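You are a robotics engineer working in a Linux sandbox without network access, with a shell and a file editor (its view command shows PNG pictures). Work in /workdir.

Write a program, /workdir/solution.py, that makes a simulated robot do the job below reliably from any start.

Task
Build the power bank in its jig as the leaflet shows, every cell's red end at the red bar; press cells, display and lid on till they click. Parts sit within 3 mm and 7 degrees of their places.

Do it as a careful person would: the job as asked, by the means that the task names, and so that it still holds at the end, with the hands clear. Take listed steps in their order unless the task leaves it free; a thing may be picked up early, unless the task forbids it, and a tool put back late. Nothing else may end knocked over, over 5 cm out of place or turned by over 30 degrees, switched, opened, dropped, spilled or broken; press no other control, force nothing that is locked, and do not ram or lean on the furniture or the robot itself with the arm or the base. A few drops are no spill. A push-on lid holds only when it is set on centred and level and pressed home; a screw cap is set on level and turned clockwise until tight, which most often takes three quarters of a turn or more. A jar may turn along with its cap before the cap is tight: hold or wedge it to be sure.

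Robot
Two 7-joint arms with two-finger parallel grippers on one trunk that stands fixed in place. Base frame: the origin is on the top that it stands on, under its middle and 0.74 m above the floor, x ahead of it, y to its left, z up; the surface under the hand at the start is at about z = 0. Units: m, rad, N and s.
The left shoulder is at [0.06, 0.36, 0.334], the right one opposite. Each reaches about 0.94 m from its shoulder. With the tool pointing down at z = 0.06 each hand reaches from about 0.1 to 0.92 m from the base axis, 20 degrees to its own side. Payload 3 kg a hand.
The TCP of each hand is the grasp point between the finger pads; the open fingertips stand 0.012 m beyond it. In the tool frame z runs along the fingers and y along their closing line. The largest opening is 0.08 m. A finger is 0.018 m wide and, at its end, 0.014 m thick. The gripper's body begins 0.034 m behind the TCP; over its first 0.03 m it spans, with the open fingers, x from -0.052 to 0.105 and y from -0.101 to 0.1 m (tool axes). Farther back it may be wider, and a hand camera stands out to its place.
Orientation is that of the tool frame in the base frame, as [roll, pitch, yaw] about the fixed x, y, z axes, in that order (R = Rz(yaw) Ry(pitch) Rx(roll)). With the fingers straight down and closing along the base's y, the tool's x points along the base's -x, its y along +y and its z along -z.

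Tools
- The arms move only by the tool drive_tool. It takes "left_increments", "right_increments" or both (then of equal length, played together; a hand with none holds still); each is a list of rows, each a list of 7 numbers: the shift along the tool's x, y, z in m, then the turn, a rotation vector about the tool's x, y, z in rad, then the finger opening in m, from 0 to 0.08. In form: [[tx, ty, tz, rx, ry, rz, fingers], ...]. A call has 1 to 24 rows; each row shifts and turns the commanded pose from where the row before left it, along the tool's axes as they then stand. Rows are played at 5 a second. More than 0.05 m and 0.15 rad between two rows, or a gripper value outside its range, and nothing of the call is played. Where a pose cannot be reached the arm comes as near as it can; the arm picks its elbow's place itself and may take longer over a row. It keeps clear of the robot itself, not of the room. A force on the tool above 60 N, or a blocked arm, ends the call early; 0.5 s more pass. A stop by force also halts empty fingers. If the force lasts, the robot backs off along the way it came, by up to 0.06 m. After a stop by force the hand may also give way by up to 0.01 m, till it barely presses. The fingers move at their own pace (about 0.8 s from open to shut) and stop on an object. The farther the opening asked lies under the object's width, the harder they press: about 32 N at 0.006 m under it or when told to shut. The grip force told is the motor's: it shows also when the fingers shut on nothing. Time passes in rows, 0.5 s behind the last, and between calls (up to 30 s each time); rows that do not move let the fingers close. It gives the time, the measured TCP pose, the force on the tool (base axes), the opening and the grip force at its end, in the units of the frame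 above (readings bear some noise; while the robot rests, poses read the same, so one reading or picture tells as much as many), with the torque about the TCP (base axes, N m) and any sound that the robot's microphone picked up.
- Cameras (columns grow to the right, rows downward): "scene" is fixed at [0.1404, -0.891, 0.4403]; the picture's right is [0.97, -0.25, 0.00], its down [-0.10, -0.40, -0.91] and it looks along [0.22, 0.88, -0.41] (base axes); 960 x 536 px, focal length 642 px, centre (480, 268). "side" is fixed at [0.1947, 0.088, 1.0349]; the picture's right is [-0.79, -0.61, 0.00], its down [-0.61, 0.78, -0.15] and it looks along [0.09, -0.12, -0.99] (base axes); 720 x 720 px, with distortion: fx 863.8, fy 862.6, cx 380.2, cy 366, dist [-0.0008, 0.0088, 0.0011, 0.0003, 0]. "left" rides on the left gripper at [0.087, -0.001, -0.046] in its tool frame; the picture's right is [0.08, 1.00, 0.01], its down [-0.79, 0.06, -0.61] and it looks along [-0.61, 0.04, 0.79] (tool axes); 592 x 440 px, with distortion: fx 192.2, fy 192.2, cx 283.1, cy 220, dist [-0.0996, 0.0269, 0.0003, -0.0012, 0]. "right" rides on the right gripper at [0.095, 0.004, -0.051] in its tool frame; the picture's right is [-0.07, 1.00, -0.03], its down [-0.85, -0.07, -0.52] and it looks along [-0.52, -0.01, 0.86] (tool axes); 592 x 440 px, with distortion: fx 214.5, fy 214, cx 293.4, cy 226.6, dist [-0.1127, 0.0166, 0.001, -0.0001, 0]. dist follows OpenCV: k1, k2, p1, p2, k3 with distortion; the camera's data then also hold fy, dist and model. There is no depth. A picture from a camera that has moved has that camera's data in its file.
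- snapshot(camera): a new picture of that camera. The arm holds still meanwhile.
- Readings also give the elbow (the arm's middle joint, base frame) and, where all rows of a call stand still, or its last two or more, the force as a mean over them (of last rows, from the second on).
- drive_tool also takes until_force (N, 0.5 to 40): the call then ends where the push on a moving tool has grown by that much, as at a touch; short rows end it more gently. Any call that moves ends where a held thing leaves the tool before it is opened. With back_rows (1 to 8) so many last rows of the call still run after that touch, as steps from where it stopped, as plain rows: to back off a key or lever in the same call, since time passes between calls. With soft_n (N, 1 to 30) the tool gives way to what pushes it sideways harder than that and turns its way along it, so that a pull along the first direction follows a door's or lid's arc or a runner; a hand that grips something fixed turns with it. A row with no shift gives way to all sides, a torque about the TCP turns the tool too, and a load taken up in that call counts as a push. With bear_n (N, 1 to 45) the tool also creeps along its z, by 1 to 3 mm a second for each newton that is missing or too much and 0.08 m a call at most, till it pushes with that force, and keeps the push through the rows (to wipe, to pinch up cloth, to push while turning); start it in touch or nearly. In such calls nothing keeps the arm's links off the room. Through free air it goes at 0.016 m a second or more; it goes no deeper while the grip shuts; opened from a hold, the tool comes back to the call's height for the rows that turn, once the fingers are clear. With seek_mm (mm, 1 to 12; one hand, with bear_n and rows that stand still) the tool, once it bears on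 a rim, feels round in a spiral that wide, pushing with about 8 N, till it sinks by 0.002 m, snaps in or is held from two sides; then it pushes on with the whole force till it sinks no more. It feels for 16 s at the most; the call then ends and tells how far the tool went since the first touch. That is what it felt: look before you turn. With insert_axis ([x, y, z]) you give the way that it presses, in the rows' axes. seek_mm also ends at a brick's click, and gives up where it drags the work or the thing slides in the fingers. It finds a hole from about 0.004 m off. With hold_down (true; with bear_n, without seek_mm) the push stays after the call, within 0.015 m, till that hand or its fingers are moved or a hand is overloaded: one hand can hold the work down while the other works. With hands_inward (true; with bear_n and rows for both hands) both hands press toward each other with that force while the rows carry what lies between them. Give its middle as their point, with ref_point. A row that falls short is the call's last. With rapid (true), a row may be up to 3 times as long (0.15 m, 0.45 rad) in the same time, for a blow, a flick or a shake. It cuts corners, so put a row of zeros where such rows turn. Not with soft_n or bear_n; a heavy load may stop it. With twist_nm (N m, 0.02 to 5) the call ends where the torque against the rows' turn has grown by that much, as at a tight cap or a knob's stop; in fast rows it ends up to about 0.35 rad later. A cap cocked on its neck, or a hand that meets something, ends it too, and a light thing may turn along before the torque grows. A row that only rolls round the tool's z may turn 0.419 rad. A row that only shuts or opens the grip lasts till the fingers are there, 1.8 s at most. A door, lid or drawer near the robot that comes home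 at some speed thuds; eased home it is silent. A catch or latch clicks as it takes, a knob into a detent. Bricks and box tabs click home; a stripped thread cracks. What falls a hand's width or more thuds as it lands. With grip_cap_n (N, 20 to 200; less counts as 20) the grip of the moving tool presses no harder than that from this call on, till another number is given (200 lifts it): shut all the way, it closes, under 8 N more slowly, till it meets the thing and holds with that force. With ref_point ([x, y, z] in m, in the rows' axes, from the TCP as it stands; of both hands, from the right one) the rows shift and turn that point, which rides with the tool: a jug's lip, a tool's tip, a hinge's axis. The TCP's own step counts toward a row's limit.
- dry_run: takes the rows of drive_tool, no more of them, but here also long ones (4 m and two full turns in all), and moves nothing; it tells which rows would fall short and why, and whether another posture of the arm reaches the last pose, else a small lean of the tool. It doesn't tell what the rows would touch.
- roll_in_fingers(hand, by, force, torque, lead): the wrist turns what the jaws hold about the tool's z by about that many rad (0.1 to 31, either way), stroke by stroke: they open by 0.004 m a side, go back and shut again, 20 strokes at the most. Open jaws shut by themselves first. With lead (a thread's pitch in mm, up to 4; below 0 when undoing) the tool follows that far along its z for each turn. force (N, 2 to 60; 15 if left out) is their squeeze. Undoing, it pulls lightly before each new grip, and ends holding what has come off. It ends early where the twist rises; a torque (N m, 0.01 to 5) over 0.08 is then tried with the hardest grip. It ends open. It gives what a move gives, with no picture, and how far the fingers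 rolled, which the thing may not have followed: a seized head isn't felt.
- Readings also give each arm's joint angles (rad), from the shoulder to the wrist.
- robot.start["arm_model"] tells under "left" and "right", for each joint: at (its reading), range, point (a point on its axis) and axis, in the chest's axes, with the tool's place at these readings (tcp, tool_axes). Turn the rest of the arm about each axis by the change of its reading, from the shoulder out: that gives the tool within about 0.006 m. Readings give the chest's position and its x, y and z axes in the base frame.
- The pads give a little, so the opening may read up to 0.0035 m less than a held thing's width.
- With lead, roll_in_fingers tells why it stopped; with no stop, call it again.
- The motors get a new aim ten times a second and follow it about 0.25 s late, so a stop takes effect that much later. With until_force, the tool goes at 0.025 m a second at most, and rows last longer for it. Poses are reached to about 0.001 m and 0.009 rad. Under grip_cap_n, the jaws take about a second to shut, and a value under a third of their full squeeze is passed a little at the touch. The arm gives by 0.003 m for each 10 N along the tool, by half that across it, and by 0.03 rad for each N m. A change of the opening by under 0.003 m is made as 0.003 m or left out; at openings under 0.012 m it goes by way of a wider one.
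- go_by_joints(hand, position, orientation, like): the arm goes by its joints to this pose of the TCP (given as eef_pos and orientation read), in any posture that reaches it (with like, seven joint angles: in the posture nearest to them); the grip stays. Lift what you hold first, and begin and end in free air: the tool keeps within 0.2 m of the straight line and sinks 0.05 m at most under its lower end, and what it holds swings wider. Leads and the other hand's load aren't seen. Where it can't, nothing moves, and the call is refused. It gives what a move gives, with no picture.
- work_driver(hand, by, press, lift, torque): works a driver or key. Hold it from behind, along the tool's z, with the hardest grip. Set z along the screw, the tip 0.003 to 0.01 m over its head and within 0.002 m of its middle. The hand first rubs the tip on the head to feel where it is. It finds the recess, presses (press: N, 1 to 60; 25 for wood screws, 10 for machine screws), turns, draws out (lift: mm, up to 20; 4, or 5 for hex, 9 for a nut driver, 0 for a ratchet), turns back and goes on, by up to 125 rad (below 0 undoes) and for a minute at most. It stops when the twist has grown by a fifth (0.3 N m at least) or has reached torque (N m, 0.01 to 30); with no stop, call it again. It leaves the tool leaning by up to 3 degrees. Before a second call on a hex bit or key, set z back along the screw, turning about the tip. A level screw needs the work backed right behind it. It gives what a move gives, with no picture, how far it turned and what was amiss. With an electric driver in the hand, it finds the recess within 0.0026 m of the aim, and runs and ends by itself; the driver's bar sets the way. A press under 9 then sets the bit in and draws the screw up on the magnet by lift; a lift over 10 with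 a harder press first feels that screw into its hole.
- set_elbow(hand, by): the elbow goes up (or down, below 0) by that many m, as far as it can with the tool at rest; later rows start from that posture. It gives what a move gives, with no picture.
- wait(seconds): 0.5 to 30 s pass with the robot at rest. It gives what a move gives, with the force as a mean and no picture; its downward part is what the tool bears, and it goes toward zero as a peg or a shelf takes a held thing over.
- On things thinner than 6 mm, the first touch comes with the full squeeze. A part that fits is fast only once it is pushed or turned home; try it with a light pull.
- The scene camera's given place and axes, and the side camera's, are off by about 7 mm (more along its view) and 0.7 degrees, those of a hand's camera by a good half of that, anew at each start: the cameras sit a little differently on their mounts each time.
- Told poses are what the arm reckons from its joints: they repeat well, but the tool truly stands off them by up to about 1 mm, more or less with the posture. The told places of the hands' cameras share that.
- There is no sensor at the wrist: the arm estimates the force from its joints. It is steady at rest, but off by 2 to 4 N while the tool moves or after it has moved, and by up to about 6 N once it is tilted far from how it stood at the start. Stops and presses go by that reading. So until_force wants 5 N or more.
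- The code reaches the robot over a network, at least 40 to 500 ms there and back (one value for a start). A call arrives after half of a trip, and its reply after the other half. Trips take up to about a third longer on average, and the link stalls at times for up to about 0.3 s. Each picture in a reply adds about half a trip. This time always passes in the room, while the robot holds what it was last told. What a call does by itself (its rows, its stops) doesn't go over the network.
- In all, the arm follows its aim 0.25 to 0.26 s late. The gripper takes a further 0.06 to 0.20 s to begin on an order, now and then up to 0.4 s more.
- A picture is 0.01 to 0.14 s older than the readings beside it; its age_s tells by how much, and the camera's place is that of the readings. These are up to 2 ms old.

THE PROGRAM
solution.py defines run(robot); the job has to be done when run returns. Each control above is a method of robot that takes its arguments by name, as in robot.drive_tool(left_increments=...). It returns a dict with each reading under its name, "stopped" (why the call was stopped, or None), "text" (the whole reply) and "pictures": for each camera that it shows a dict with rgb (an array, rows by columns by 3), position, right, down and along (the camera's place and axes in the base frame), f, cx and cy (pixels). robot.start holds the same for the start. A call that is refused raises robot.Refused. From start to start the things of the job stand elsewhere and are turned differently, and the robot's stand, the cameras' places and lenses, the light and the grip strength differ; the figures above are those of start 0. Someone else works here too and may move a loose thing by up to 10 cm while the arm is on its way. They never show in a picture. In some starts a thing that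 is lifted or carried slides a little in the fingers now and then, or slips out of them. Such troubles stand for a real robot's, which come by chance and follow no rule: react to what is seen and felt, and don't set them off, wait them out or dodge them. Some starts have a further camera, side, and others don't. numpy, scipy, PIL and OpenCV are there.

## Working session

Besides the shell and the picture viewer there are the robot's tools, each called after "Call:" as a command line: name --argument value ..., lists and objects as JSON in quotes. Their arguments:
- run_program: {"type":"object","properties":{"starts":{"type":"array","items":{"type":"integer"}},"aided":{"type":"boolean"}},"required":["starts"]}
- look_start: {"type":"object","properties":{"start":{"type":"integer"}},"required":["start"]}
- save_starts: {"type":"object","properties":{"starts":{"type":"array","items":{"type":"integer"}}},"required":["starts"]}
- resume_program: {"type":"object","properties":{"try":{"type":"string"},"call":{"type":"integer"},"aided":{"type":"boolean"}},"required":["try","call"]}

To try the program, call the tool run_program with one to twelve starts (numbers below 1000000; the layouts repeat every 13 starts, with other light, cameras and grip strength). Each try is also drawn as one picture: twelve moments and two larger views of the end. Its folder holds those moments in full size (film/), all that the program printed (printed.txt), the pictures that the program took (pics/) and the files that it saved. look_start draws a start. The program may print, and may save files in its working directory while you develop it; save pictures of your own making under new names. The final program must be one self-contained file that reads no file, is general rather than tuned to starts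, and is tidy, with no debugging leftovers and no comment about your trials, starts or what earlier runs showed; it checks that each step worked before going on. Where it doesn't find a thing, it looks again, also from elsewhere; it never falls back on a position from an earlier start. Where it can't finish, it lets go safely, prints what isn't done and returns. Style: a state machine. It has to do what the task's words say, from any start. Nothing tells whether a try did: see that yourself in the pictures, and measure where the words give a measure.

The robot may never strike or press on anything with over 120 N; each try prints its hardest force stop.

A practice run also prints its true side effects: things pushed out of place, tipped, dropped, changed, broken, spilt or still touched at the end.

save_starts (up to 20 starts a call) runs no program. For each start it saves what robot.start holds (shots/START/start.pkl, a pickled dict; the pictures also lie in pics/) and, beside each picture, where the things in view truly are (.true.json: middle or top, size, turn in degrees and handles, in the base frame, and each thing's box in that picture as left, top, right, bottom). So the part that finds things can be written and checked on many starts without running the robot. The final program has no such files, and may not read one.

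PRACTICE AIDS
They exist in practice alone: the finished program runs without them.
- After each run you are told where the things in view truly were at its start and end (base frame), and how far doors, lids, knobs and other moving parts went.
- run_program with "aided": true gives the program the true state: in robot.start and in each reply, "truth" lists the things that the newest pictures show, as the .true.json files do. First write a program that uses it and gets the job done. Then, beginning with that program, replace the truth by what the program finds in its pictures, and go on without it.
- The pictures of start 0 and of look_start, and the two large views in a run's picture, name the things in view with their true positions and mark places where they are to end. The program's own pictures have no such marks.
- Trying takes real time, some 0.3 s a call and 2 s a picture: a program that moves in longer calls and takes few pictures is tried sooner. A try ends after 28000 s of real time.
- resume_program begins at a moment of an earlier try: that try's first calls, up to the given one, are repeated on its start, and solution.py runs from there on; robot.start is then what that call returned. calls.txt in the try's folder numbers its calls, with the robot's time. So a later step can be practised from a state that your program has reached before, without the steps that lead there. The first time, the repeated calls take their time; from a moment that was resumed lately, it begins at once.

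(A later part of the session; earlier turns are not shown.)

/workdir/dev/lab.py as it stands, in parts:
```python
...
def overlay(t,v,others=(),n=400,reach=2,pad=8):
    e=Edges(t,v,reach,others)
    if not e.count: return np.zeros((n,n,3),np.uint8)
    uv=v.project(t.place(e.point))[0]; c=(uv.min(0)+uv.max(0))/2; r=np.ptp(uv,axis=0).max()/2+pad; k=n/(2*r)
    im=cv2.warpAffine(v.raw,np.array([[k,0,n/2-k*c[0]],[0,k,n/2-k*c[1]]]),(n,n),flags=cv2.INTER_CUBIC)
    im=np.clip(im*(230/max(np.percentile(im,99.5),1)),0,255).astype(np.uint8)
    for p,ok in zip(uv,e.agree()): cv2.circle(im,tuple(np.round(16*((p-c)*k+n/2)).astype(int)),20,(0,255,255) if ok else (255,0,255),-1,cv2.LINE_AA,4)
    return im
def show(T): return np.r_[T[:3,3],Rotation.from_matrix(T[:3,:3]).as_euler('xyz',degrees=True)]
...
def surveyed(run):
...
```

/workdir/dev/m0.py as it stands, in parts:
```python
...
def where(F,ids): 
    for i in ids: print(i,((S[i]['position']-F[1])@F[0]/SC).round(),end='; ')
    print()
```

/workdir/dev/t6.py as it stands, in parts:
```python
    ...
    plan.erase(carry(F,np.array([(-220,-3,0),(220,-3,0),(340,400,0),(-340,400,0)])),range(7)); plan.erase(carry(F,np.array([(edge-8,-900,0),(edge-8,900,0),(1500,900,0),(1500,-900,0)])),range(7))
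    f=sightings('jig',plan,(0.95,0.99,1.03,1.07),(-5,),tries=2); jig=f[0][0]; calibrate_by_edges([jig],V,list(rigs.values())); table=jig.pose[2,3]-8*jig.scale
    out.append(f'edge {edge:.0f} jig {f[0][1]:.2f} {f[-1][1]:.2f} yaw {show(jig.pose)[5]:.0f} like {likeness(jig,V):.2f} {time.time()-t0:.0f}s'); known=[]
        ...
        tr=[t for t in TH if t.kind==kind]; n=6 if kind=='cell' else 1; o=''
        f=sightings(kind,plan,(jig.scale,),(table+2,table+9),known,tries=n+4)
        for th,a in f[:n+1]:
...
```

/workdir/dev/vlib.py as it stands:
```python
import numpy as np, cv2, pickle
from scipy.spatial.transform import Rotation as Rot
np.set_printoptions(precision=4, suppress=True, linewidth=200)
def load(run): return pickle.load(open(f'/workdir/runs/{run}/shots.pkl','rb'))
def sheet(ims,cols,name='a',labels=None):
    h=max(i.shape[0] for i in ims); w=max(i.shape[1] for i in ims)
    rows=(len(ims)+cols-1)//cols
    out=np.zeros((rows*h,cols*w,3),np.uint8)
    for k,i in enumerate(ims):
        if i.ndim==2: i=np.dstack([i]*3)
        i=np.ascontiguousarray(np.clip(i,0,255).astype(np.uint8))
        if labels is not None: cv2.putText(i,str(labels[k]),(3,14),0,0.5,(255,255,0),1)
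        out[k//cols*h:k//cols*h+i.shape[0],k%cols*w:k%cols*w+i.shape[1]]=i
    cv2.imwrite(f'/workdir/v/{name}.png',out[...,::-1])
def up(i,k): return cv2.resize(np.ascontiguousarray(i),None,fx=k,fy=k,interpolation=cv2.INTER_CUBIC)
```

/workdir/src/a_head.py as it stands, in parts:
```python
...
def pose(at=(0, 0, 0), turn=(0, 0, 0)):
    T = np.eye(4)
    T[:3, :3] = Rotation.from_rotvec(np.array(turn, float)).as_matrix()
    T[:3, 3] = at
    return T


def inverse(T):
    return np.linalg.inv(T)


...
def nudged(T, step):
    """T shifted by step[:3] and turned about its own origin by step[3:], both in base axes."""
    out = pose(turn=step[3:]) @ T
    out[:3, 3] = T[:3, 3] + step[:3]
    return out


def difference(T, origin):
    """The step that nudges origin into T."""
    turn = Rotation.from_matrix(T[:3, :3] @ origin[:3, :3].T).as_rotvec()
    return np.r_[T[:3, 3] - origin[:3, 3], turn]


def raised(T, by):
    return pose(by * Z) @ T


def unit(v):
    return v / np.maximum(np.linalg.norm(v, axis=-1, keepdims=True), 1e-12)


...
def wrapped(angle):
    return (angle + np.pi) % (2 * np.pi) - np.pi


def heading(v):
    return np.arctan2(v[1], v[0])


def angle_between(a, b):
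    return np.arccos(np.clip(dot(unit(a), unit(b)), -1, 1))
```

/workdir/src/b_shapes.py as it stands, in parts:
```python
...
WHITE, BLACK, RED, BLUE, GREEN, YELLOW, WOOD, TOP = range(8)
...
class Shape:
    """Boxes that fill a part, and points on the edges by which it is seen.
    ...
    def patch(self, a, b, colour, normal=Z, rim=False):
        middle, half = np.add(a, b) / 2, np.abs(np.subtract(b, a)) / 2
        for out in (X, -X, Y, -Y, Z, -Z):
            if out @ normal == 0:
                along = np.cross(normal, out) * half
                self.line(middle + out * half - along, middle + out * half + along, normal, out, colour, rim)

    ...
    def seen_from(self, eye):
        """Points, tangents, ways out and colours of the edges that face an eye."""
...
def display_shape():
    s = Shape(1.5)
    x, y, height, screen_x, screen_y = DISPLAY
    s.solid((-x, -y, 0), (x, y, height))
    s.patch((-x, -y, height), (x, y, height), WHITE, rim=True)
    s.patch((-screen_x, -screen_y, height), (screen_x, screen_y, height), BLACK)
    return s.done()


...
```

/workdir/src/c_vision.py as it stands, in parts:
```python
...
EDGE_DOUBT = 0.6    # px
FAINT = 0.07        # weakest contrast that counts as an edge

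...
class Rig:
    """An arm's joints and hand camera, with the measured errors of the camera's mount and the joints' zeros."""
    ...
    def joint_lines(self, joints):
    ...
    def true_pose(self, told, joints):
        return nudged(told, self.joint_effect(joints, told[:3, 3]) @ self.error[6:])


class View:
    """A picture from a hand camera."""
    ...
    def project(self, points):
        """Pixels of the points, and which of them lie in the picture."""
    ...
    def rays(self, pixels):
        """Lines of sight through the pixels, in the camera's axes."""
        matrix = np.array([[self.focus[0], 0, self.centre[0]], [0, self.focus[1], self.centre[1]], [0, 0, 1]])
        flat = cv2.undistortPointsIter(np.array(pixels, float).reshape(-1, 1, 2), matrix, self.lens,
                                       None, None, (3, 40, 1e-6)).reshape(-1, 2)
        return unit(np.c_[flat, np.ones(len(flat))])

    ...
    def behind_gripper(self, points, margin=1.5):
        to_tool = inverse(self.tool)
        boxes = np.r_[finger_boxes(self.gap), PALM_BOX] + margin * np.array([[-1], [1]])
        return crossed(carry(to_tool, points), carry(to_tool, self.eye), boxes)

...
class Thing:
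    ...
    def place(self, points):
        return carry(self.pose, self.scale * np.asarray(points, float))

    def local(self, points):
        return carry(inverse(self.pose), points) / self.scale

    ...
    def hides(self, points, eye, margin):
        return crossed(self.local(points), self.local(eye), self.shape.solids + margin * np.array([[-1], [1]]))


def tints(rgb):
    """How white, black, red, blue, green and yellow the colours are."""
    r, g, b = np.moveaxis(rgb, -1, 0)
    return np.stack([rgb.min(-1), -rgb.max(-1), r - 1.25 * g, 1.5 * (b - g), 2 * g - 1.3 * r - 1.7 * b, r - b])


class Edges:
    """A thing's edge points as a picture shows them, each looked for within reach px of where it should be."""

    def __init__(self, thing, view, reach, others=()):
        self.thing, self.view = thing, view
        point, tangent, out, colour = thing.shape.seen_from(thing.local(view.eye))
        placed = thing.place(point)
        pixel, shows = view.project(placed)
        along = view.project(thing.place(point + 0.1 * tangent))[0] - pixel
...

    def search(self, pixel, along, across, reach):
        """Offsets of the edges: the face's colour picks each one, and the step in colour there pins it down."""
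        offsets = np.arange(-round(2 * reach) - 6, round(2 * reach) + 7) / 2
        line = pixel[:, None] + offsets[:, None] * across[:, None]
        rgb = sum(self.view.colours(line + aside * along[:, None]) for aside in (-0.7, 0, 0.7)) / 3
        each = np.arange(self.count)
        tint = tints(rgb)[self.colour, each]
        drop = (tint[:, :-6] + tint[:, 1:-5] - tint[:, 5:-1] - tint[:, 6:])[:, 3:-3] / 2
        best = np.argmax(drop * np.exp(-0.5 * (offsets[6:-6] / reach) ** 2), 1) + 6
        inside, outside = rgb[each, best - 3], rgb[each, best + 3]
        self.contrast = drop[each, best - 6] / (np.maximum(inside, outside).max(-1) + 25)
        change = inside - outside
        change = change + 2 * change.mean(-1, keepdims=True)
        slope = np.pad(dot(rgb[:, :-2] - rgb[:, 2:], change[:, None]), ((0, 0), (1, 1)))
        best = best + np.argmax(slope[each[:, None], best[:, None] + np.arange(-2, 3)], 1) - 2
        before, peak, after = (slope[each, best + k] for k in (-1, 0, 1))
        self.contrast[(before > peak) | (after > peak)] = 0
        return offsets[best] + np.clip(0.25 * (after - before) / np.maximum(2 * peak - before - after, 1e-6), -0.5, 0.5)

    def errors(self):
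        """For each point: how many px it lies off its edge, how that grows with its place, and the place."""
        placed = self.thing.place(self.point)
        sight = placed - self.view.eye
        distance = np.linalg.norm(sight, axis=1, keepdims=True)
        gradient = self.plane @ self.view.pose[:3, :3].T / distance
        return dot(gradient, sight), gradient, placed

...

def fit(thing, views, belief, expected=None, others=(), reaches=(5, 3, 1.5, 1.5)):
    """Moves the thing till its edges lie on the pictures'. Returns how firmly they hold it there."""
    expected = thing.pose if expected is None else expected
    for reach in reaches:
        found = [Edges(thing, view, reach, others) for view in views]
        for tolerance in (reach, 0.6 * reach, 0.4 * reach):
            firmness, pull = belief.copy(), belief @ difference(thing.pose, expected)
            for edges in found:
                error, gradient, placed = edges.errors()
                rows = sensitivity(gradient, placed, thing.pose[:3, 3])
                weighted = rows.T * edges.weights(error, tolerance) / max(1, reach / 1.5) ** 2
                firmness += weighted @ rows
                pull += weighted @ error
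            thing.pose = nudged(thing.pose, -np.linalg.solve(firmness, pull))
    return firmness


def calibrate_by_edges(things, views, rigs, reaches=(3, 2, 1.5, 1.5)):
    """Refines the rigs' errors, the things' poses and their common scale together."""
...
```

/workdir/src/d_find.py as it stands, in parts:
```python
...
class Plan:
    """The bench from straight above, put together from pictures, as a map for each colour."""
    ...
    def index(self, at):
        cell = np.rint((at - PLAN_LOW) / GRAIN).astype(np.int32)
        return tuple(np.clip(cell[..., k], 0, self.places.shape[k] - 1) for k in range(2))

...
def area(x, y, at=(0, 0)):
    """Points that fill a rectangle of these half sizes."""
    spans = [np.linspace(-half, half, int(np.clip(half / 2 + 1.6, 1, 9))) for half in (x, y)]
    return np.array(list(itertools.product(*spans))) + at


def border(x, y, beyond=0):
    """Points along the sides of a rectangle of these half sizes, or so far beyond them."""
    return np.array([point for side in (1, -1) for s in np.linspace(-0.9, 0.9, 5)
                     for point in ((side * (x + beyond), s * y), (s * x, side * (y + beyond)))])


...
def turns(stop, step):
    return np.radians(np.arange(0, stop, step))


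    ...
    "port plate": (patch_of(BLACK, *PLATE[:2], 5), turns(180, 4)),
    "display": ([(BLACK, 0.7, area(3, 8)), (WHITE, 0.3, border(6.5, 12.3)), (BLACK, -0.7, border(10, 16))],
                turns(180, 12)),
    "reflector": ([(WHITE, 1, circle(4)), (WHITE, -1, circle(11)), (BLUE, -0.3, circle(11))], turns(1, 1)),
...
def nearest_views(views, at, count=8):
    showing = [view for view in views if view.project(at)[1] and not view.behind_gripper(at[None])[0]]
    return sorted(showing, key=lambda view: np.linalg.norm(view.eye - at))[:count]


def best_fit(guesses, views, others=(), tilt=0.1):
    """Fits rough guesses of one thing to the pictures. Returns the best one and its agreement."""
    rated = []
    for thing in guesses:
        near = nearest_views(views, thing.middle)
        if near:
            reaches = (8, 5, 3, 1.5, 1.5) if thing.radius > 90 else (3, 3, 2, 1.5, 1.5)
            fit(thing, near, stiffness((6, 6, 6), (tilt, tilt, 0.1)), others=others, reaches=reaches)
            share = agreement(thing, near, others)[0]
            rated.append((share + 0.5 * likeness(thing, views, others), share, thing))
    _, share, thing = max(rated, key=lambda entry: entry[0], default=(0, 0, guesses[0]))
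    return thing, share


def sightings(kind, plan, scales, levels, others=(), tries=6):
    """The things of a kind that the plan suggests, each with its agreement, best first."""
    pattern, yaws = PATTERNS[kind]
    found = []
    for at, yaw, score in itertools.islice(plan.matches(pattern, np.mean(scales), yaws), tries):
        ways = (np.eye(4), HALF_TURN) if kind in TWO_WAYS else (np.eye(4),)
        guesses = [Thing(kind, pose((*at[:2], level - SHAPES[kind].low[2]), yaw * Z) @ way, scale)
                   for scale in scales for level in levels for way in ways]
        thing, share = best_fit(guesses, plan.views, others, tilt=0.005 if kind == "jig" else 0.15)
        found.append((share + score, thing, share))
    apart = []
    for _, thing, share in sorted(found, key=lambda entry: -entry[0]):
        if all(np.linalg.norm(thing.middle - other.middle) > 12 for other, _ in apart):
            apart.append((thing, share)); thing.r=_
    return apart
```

View /workdir/v/a.png

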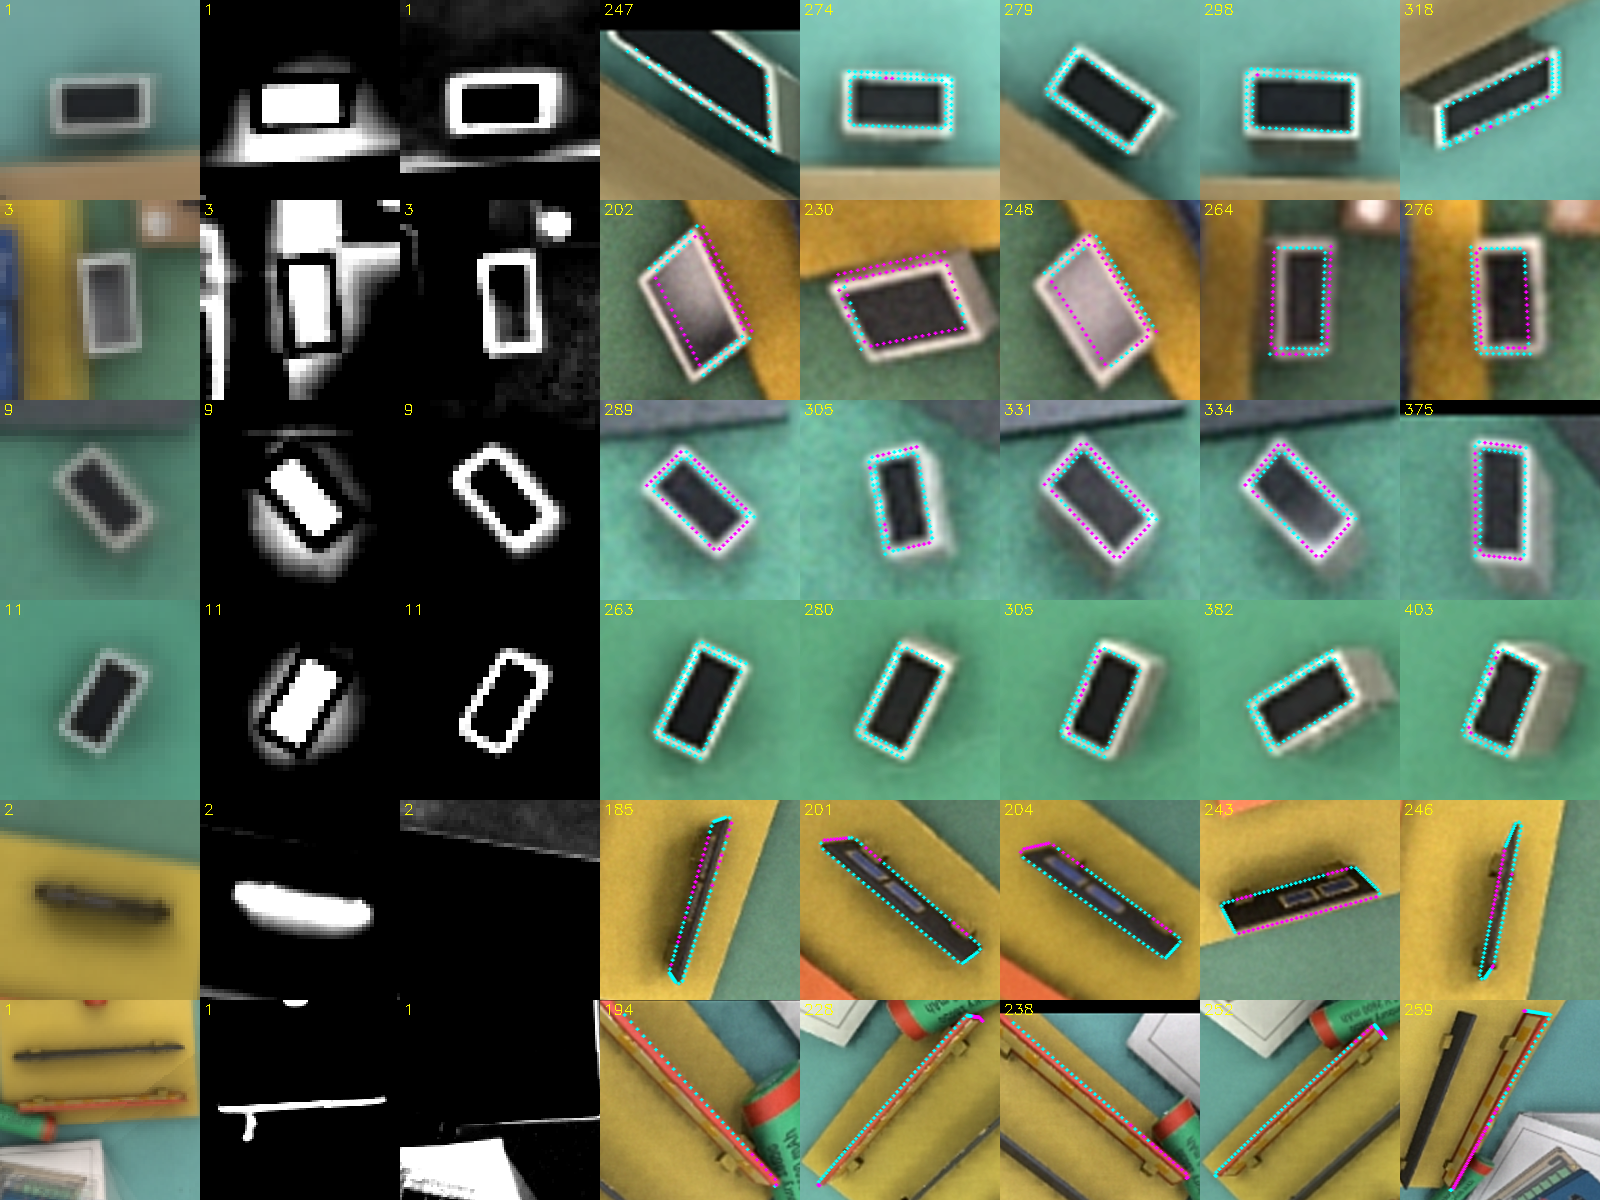

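```bash
cd /workdir && python - <<'E'
p='/workdir/src/c_vision.py'; s=open(p).read()
a=s.index('class Edges:'); b=s.index('    def search(self')
s=s[:a]+'''def edges_in_view(thing, view, others):
    """The thing's edge points that nothing hides, their colours, their pixels and the way out across each."""
    point, tangent, out, colour = thing.shape.seen_from(thing.local(view.eye))
    placed = thing.place(point)
    pixel, shows = view.project(placed)
    across = unit(view.project(thing.place(point + 0.1 * tangent))[0] - pixel)[:, ::-1] * (1, -1)
    across *= np.where(dot(across, view.project(thing.place(point + 0.1 * out))[0] - pixel) < 0, -1, 1)[:, None]
    if shows.any():
        shows &= ~view.behind_gripper(placed) & ~thing.hides(placed, view.eye, -0.35)
        for other in others:
            if other is not thing and np.linalg.norm(other.middle - thing.middle) < other.radius + thing.radius + 60:
                shows &= ~other.hides(placed, view.eye, 0.3)
    return point[shows], colour[shows], pixel[shows], across[shows]


class Edges:
    """A thing's edge points as a picture shows them, each looked for within reach px of where it should be."""

    def __init__(self, thing, view, reach, others=()):
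        self.thing, self.view = thing, view
        self.point, self.colour, pixel, across = edges_in_view(thing, view, others)
        self.count, self.contrast, self.plane = len(pixel), np.zeros(0), np.zeros((0, 3))
        if self.count:
            along = across[:, ::-1] * (-1, 1)
            offset = self.search(pixel, along, across, reach + 2 * thing.shape.glints)
            pixel = pixel + (offset - thing.shape.glints * np.median(offset).clip(-1.5, 3))[:, None] * across
            plane = np.cross(view.rays(pixel), view.rays(pixel + along))
            self.plane = plane / (dot(plane, view.rays(pixel + across)) + 1e-12)[:, None]

'''+s[b:]
s=s.replace('''def fit(thing, views, belief''','''def slide(thing, views, steps, others=()):
    """Nudges the thing by that one of the steps at which its edges show best."""
    total = np.zeros(len(steps))
    for view in views:
        point, colour, pixel, across = edges_in_view(thing, view, others)
        placed = thing.place(point)
        moves = [np.broadcast_to(way, placed.shape) for way in (X, Y, Z)]
        moves += [np.cross(way, placed - thing.pose[:3, 3]) for way in (X, Y, Z)]
        effect = np.stack([view.project(placed + 0.01 * move)[0] - pixel for move in moves], 1) / 0.01
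        at = np.float32(pixel[:, None]) + np.float32(steps) @ np.float32(effect)
        images = tints(view.rgb)
        for own in np.unique(colour):
            inside, outside = (cv2.remap(images[own], at[colour == own] + np.float32(side * across[colour == own, None]),
                                         None, cv2.INTER_LINEAR, borderMode=cv2.BORDER_REPLICATE) for side in (-1, 1))
            total += np.tanh((inside - outside) / 40).sum(0)
    thing.pose = nudged(thing.pose, steps[np.argmax(total - 1e-3 * np.abs(steps).sum(1))])


def lattice(*spans):
    """Every combination of evenly spread values; each span is (largest value, count to each side)."""
    return np.array(list(itertools.product(*(np.linspace(-most, most, 2 * count + 1) for most, count in spans))))


def fit(thing, views, belief''')
open(p,'w').write(s)
p='/workdir/src/d_find.py'; s=open(p).read()
s=s.replace('''    "display": ([(BLACK, 0.7, area(3, 8)), (WHITE, 0.3, border(6.5, 12.3)), (BLACK, -0.7, border(10, 16))],
                turns(180, 12)),''','''    "display": ([(BLACK, 0.3, area(3, 8)), (WHITE, -0.5, area(3, 8)), (WHITE, 0.7, border(6.6, 12.5)),
                 (WHITE, -0.7, border(6.6, 12.5, 5))], turns(180, 9)),''')
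s=s.replace('''            reaches = (8, 5, 3, 1.5, 1.5) if thing.radius > 90 else (3, 3, 2, 1.5, 1.5)
''','''            reaches = (8, 5, 3, 1.5, 1.5) if thing.radius > 90 else (3, 2, 1.5, 1.5)
            if thing.radius <= 90:
                slide(thing, near[:6], lattice((6, 4), (6, 4), (6, 3), (0, 0), (0, 0), (0, 0)), others)
''')
s=s.replace("scales, levels, others","scales, level, others").replace("for scale in scales for level in levels for way","for scale in scales for way")
open(p,'w').write(s)
p='/workdir/dev/t6.py'; s=open(p).read()
s=s.replace("(-5,),tries","-5,tries").replace("(table+2,table+9)","table+(9 if kind in('board','strap') else 4)")
open(p,'w').write(s)
E
cd dev && (python t6.py 0 1 2 3 5 6 > /tmp/o1 & python t6.py 7 8 9 10 11 12 > /tmp/o2; wait; cat /tmp/o1 /tmp/o2)
```

```text
0 24s edge 505 jig 0.77 0.10 yaw -84 like 0.96 5s | lid 0.88 | shell 0.88 | board 0.85 | strap 0.78 | cell 0.88 0.87 0.87 0.73 0.77 0.73 | red bar 0.56 | black bar 0.91 X0.50/-0.63@22,263 | port plate 0.82 | display 0.70 | reflector 0.97 X0.63/-0.36@238,35 | button 0.96
1 23s edge 500 jig 0.87 0.18 yaw -86 like 0.93 5s | lid 0.87 | shell 0.96 | board 0.90 | strap 0.81 X0.50/-0.70@473,60 | cell 0.91 0.91 0.85 0.77 0.77 0.73 | red bar 0.92 | black bar 0.93 X0.62/-0.39@157,-366 | port plate 0.81 | display 0.97 | reflector 0.97 X0.58/-0.48@253,-287 | button 0.91 X0.62/-0.38@519,510
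2 24s edge 505 jig 0.93 0.09 yaw -94 like 0.86 5s | lid 0.87 | shell 0.86 X0.49/-0.62@302,553 | board 0.94 | strap 0.81 | cell 0.96 0.90 0.84 0.81 0.76 0.73 | red bar 0.78 | black bar 0.92 X0.46/-0.72@610,599 | port plate X0.46/0.00@-39,-264 | display 0.80 X0.57/-0.64@353,643 | reflector 0.99 X0.78/-0.36@282,620 | button 0.83 X0.54/-0.43@517,293
3 25s edge 475 jig 0.93 0.08 yaw -88 like 0.98 5s | lid 0.97 | shell 0.91 | board 0.92 | strap 0.74 | cell 0.92 0.89 0.87 0.84 0.79 0.59 | red bar 0.74 X0.51/-0.72@504,165 | black bar 0.95 X0.85/-0.22@553,-45 | port plate 0.88 | display 0.89 | reflector 0.98 X0.86/-0.22@256,462 | button 0.96
5 24s edge 510 jig 0.80 0.24 yaw -89 like 0.87 5s | lid 0.86 | shell 0.81 X0.52/-0.41@232,504 | board 0.90 | strap 0.77 | cell 0.89 0.76 0.76 0.68 0.65 0.72 | red bar 0.70 | black bar 0.94 X0.79/-0.18@499,60 | port plate 0.86 X0.45/-0.42@345,509 | display 0.56!d[0.31 0.29 2.76] | reflector 0.96 X0.73/-0.33@339,125 | button 0.95
6 24s edge 495 jig 0.79 0.03 yaw -97 like 0.79 5s | lid 0.89 | shell 0.93 | board 0.89 | strap 0.75 | cell 0.90 0.84 0.81 0.81 0.71 0.68 | red bar 0.82 X0.50/-0.77@468,213 | black bar 0.93 X0.75/-0.30@502,-83 | port plate 0.87 X0.65/-0.22@491,-138 | display 0.86 | reflector 0.95 X0.56/-0.54@233,-143 | button 0.80
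7 23s edge 485 jig 0.94 0.18 yaw -87 like 0.69 5s | lid 0.91 | shell 0.87 X0.46/-0.70@240,503 | board 0.88 | strap 0.76 | cell 0.96 0.93 0.77 0.78 0.71 0.65 | red bar 0.89 X0.57/-0.80@490,208 | black bar 0.93 X0.63/-0.30@558,-507 | port plate 0.78 | display 0.61 | reflector 0.99 X0.72/-0.35@227,579 | button 0.92
8 24s edge 615 jig 0.88 0.06 yaw -95 like 0.98 5s | lid 0.89 | shell 0.95 | board 0.89 | strap 0.80 | cell 0.90 0.90 0.91 0.78 0.80 0.79 | red bar 0.81 X0.50/-0.76@526,151 | black bar 0.93 X0.91/-0.20@281,-366 | port plate 0.87 | display X0.19/0.00@-69,-63 | reflector 0.93 X0.77/-0.33@278,48 | button 0.97 X0.48/-0.55@524,110
9 22s edge 480 jig 0.79 0.08 yaw -86 like 0.94 5s | lid 0.91 | shell 0.95 | board 0.95 | strap 0.73 X0.55/-0.67@458,225 | cell 0.89 0.88 0.83 0.72 0.69 0.67 | red bar 0.79 X0.47/-0.78@446,269 | black bar 0.95 X0.68/-0.36@200,-6 | port plate 0.87 X0.53/-0.29@291,521 | display 0.79 | reflector 0.99 X0.47/-0.62@250,-96 | button 0.92
10 22s edge 495 jig 0.80 0.31 yaw -95 like 0.95 5s | lid 0.87 | shell 0.87 | board 0.91 | strap 0.78 | cell 0.94 0.91 0.90 0.88 0.81 0.54 | red bar 0.61 | black bar 0.91 X0.53/-0.45@67,254 | port plate 0.81 X0.51/-0.30@334,-326 | display 0.55!d[ 1.12 -1.77 -0.04] | reflector 0.92 | button 0.97
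11 21s edge 540 jig 0.89 0.08 yaw -88 like 0.95 5s | lid 0.86 | shell 0.94 X0.47/-0.85@204,500 | board 0.95 | strap 0.80 | cell 0.88 0.87 0.85 0.85 0.78 0.77 | red bar 0.61 | black bar 0.95 X0.76/-0.41@158,382 | port plate 0.88 | display 0.95 | reflector 0.97 X0.63/-0.42@167,563 | button 0.99 X0.54/-0.77@523,682
12 21s edge 455 jig 0.86 0.10 yaw -84 like 0.83 5s | lid 0.90 | shell 0.91 X0.46/-0.80@207,411 | board 0.89 | strap 0.79 | cell 0.92 0.92 0.88 0.86 0.82 0.68 | red bar 0.88 X0.49/-0.89@394,224 | black bar 0.95 X0.70/-0.25@218,-602 | port plate 0.86 | display 0.91 | reflector 0.99 X0.78/-0.45@163,460 | button 0.91
```

```bash
cd /workdir && cat > dev/t7.py <<'E'
exec(open('lab.py').read())
ims=[];L=[]
for s,kind in ((5,'display'),(10,'display'),(7,'display'),(2,'port plate'),(0,'red bar')):
    V,rigs,P,TH=surveyed(f'005_start{s}'); V=[v for v in V if abs(v.eye[1])<450]; plan=Plan(V,6)
    t=[t for t in TH if t.kind==kind][0]
    far=np.linalg.norm(plan.places-t.middle,axis=-1)>t.radius+25
    for m in plan.maps.values(): m[far]=0
    f=sightings(kind,plan,(t.scale,),t.pose[2,3]+(4 if kind=='display' else 0),tries=2); th,a=f[0]
    print(s,kind,a,show(th.pose),show(t.pose))
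    for v in nearest_views(V,t.middle)[:8]: ims.append(overlay(th,v,n=200)); L.append(int(np.linalg.norm(v.eye-t.middle)))
sheet(ims,8,labels=L)
E
cd dev && python t7.py
```

```text
5 display 0.545751633986928 [368.16 -71.69  -5.11   2.28   0.98  14.01] [ 368.    -72.     -7.82    0.      0.   -166.  ]
10 display 0.5553633217993079 [ 486.55 -301.17   -6.64    1.12   -1.     97.34] [ 486.   -300.     -7.27    0.      0.    -82.  ]
7 display 0.6365503080082136 [ 211.6  -371.98   -8.72   -0.07   -3.53  117.96] [ 212.   -371.     -7.76    0.      0.    118.  ]
2 port plate 0.8707165109034268 [ 256.51 -120.87    0.39   -0.01    0.1    -9.69] [ 256.   -121.      1.37    0.      0.    -10.  ]
0 red bar 0.5484496124031008 [450.81 163.22   2.38  -0.15  -0.09 -83.53] [451.   163.     3.54   0.     0.   -84.  ]
```

View /workdir/v/a.png

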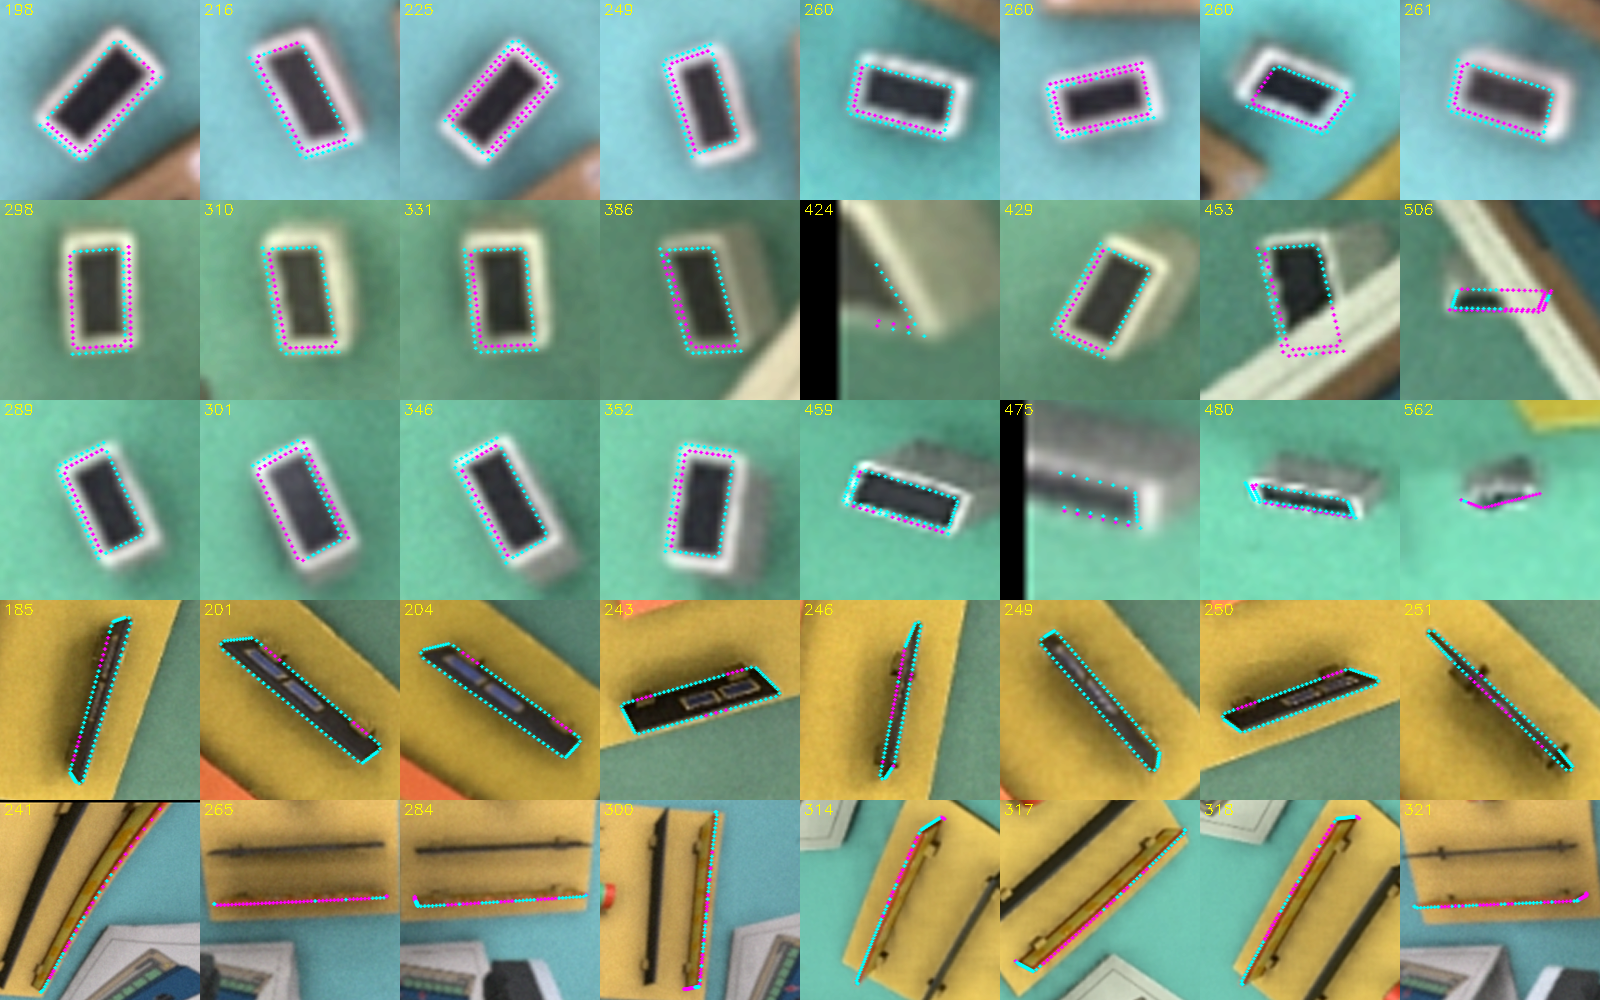

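```bash
cd /workdir && cat > dev/t8.py <<'E'
exec(open('lab.py').read())
import copy
src=open('/workdir/src/c_vision.py').read()
for s in map(int,sys.argv[1:]):
  for G in (1,1.5,2.2):
    exec(src.replace("        change = inside - outside\n",f"        rgb=np.maximum(rgb,0)**{G}; change=rgb[each,best-3]-rgb[each,best+3]\n"))
    V,rigs,P,TH=surveyed(f'005_start{s}'); V=[v for v in V if abs(v.eye[1])<450]
    TH=[t for t in TH if t.kind!='cell' and t.tilt==0]; T0=[t.middle for t in TH]; s0=TH[0].scale
    calibrate_by_edges(TH,V,list(rigs.values()))
    o=''
    for t in TH:
        E=[Edges(t,v,1.5,TH) for v in nearest_views(V,t.middle)]; e=np.concatenate([x.errors()[0][x.contrast>FAINT] for x in E])
        o+=f' {t.kind[:5]} {np.median(e):.2f}/{np.median(abs(e)):.2f}'
    print(s,G,f'{TH[0].scale-s0:.4f}',np.median([t.middle-m for t,m in zip(TH,T0)],0),o)
E
cd dev && python t8.py 5 10 7 0 12
```

```text
5 1 -0.0027 [-0.6   0.24 -0.7 ]  shell -0.18/0.32 red b 0.03/0.32 black 0.04/0.23 board 0.01/0.25 port  0.16/0.29 strap 0.15/0.18 refle -0.00/0.12 butto 0.18/0.22 displ 0.27/0.63
5 1.5 -0.0006 [-0.59  0.17 -0.41]  shell -0.14/0.27 red b 0.02/0.32 black 0.02/0.17 board 0.01/0.18 port  0.02/0.19 strap 0.23/0.25 refle -0.00/0.12 butto 0.04/0.19 displ 0.17/0.55
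5 2.2 0.0033 [-0.54 -0.13 -0.44]  shell -0.09/0.24 red b -0.00/0.29 black 0.02/0.17 board 0.03/0.21 port  -0.13/0.20 strap 0.33/0.36 refle -0.01/0.14 butto -0.08/0.21 displ 0.19/0.51
10 1 0.0044 [-0.29 -0.63 -0.03]  shell -0.13/0.22 red b 0.07/0.30 black 0.06/0.22 board 0.12/0.27 port  0.13/0.26 strap 0.07/0.17 refle -0.00/0.14 butto 0.27/0.32 displ 0.10/0.53
10 1.5 0.0049 [-0.16 -0.58  0.47]  shell -0.12/0.20 red b 0.06/0.25 black 0.03/0.20 board 0.09/0.20 port  0.06/0.20 strap 0.14/0.18 refle -0.00/0.12 butto 0.15/0.20 displ 0.13/0.45
10 2.2 0.0057 [-0.09 -0.69  0.69]  shell -0.11/0.21 red b 0.09/0.24 black -0.00/0.20 board -0.01/0.27 port  -0.05/0.19 strap 0.39/0.43 refle -0.00/0.12 butto 0.03/0.22 displ 0.11/0.43
7 1 -0.0008 [-0.31 -0.21 -0.45]  shell -0.13/0.24 red b -0.03/0.30 black -0.05/0.16 board 0.02/0.26 port  0.19/0.33 strap 0.23/0.28 refle 0.00/0.10 butto 0.15/0.25 displ 0.19/0.56 lid 0.08/0.23
7 1.5 -0.0009 [-0.21 -0.21 -0.33]  shell -0.12/0.21 red b -0.07/0.30 black -0.06/0.13 board 0.03/0.23 port  0.05/0.21 strap 0.34/0.37 refle 0.00/0.10 butto 0.17/0.25 displ 0.14/0.49 lid 0.10/0.22
7 2.2 -0.0006 [-0.1  -0.03 -0.33]  shell -0.12/0.20 red b -0.06/0.32 black -0.08/0.14 board 0.03/0.29 port  -0.10/0.22 strap 0.44/0.45 refle -0.00/0.09 butto 0.12/0.28 displ 0.13/0.41 lid 0.16/0.29
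0 1 -0.0013 [-0.03  0.45 -0.39]  shell -0.12/0.26 red b 0.02/0.25 black 0.04/0.19 board 0.04/0.20 port  0.04/0.18 strap 0.29/0.33 refle -0.00/0.17 butto 0.22/0.22 displ 0.11/0.42 lid 0.02/0.20
0 1.5 0.0004 [ 0.05  0.48 -0.35]  shell -0.10/0.22 red b 0.07/0.32 black 0.01/0.15 board 0.03/0.20 port  -0.01/0.15 strap 0.34/0.38 refle 0.00/0.16 butto 0.11/0.14 displ 0.14/0.44 lid 0.02/0.22
0 2.2 0.0033 [ 0.2   0.56 -0.11]  shell -0.07/0.20 red b 0.08/0.38 black -0.01/0.14 board -0.01/0.29 port  -0.13/0.19 strap 0.41/0.44 refle 0.00/0.16 butto -0.06/0.17 displ 0.13/0.36 lid 0.03/0.30
12 1 0.0041 [-0.01  0.57 -0.47]  shell -0.10/0.19 red b -0.13/0.25 black 0.05/0.22 board 0.05/0.20 port  0.11/0.20 strap 0.27/0.29 refle -0.00/0.12 butto 0.17/0.21 displ 0.11/0.44
12 1.5 0.0040 [-0.06  0.44 -0.48]  shell -0.07/0.17 red b -0.10/0.23 black 0.01/0.17 board 0.01/0.20 port  0.03/0.14 strap 0.33/0.33 refle -0.00/0.12 butto 0.12/0.18 displ 0.07/0.35
12 2.2 0.0046 [-0.11  0.4  -0.34]  shell -0.05/0.19 red b -0.12/0.24 black -0.05/0.18 board -0.03/0.28 port  -0.06/0.15 strap 0.41/0.42 refle -0.00/0.12 butto 0.05/0.14 displ 0.02/0.23
```

```bash
cd /workdir && python - <<'E'
p='/workdir/src/c_vision.py'; s=open(p).read()
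s=s.replace("        change = inside - outside\n","        rgb = np.maximum(rgb, 0) ** GAMMA\n        change = rgb[each, best - 3] - rgb[each, best + 3]\n")
s=s.replace("FAINT = 0.07 ","GAMMA = 1.6         # blur spreads light evenly, not pixel values\nFAINT = 0.07 ")
open(p,'w').write(s)
p='/workdir/src/b_shapes.py'; s=open(p).read()
s=s.replace('''    s = Shape(1.5)
    x, y, height, screen_x''','''    s = Shape(1.2, glints=True)
    x, y, height, screen_x''').replace('''    s.patch((-x, -y, height), (x, y, height), WHITE, rim=True)
    s.patch((-screen_x''','''    s.patch((-screen_x''')
open(p,'w').write(s)
E
cat > src/e_arm.py <<'E'


# ------------------------------------------------------------------------------------------ the arms

DOWN = pose(turn=np.pi * Y)     # fingers down, camera toward the robot
TIP = 12.0                      # from the TCP to the fingertips
WIDEST = 80.0
WRIST_MIDDLE, WRIST_RANGE = 0.785, 2.86


def tool_pose(at, yaw=0.0, pitch=0.0):
    return pose(at, yaw * Z) @ DOWN @ pose(turn=pitch * Y)


class Setback(Exception):
    """Something didn't go as planned; the step is taken up again from a fresh look."""


class Arm:
    def __init__(self, robot, name):
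        start = robot.start
        chest = pose(1000 * np.array(start["chest position"]))
        chest[:3, :3] = np.array(start["chest axes"]).T
        self.robot, self.name, self.rig = robot, name, Rig(start["arm_model"][name], chest)
        self.read(start)
        self.aim, self.opening = self.told, min(self.gap, WIDEST)
        self.shoulder = self.rig.joint_lines(self.joints)[1][1]
        self.side = np.sign(self.shoulder[1])
        self.camera = inverse(self.told) @ self.view(start["pictures"][name]).told

    def read(self, reply):
        def reading(key):
            return np.array(reply[f"{self.name}_{key}"], float)

        self.told = pose(1000 * reading("eef_pos"), Rotation.from_euler("xyz", reading("orientation")).as_rotvec())
        self.joints, self.force, self.gap = reading("joint angles"), reading("wrist_force"), 1000 * reading("finger_gap")
        self.stopped, self.text = reply.get("stopped"), reply.get("text", "")

    @property
    def pose(self):
        return self.rig.true_pose(self.told, self.joints)

    def view(self, picture):
        return View(picture, self.rig, self.told, self.joints, self.gap)

    def look(self):
        return self.view(self.robot.snapshot(camera=self.name)["pictures"][self.name])

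    def easy_yaw(self, at):
        """The yaw at which the wrist is in the middle of its range."""
        return heading(at - self.shoulder) - self.side * WRIST_MIDDLE

    def coordinates(self, T):
        """A tool pose as place, lean and the yaw to which the wrist has to be wound."""
        axis = np.cross(-Z, T[:3, 2])
        lean = unit(axis) * angle_between(-Z, T[:3, 2])
        easy = self.easy_yaw(T[:3, 3])
        return np.r_[T[:3, 3], lean, easy + wrapped(heading(-(pose(turn=-lean) @ T)[:3, 0]) - easy)]

    def between(self, start, stops, stride, turn=0.14):
        """Poses that lead from start through the stops, at most stride and turn apart."""
        poses = []
        for a, b in itertools.pairwise(map(self.coordinates, [start, *stops])):
            way = b - a
            count = max(np.linalg.norm(way[:3]) / stride, (np.linalg.norm(way[3:6]) + abs(way[6])) / turn, 1)
            for at in np.linspace(a, b, int(np.ceil(count)) + 1)[1:]:
                poses.append(pose(at[:3], at[3:6]) @ tool_pose((0, 0, 0), at[6]))
        return poses

    def rows(self, poses):
        steps = [inverse(a) @ b for a, b in itertools.pairwise([self.aim, *poses])]
        return {f"{self.name}_increments": [
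            np.r_[step[:3, 3] / 1000, difference(step, np.eye(4))[3:], self.opening / 1000].round(8).tolist()
            for step in steps]}

    def drive(self, *stops, stride=45, opening=None, rest=0, **options):
        """Drives through the stops and then rests for so many rows. Returns why it was stopped, if it was."""
        if opening is not None:
            self.opening = float(np.clip(opening, 0, WIDEST))
        poses = self.between(self.aim, stops, stride)
        poses += [stops[-1] if stops else self.aim] * rest
        for first in range(0, len(poses), 24):
            some = poses[first:first + 24]
            self.read(self.robot.drive_tool(**self.rows(some), **options))
            self.aim = self.told if "commanded pose is now" in self.text else some[-1]
            if self.stopped:
                break
        return self.stopped

    def reaches(self, *stops):
        poses = self.between(self.aim, stops, 400, 1.5)
        return not any("fall short" in key for key in self.robot.dry_run(**self.rows(poses)))
E
cat > dev/x4.py <<'E'

import time
np.set_printoptions(precision=2, suppress=True, linewidth=200)
def run(robot):
    A={n:Arm(robot,n) for n in('left','right')}
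    for a in A.values():
        p=a.pose[:3,3]; a.drive(tool_pose((p[0],p[1],max(p[2],320))),tool_pose((420,p[1],330)),tool_pose((420,420*a.side,330)))
    def err(a,T): e=difference(a.told,T); e[3:]*=1000; return e
    for n,at,yaw in (('left',(300,0,80),0.1),('left',(330,-60,80),-1.5),('right',(280,-80,80),1.6),('right',(400,-350,80),0.4)):
        a=A[n]; T=tool_pose(at,yaw); t=time.time(); a.drive(raised(T,40)); print(n,at,yaw,round(time.time()-t,2)); c=np.zeros(6)
        for h in (20,12,6,3,0):
            t=time.time(); a.drive(nudged(raised(T,h),-c),stride=4,rest=1); e=difference(a.told,raised(T,h)); c+=e; print(' A',h,err(a,raised(T,h)),round(time.time()-t,2))
        c=np.zeros(6)
        for k in range(4):
            a.drive(*[nudged(P,-c) for P in (nudged(T,np.r_[5,5,24,0.02,0.02,0.03]),raised(T,16),raised(T,6))],stride=10,rest=1); c+=difference(a.told,raised(T,6)); print(' B',err(a,raised(T,6)))
        for h in (3,0,-5):
            a.drive(nudged(raised(T,h),-c),stride=3,rest=1); print('  ',h,err(a,raised(T,h)))
        if yaw==-1.5: a.drive(raised(T,100),tool_pose((420,420*a.side,330)))
    print(a.text)
E
cat src/*.py dev/x4.py > solution.py
```

```text
(no output)
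```

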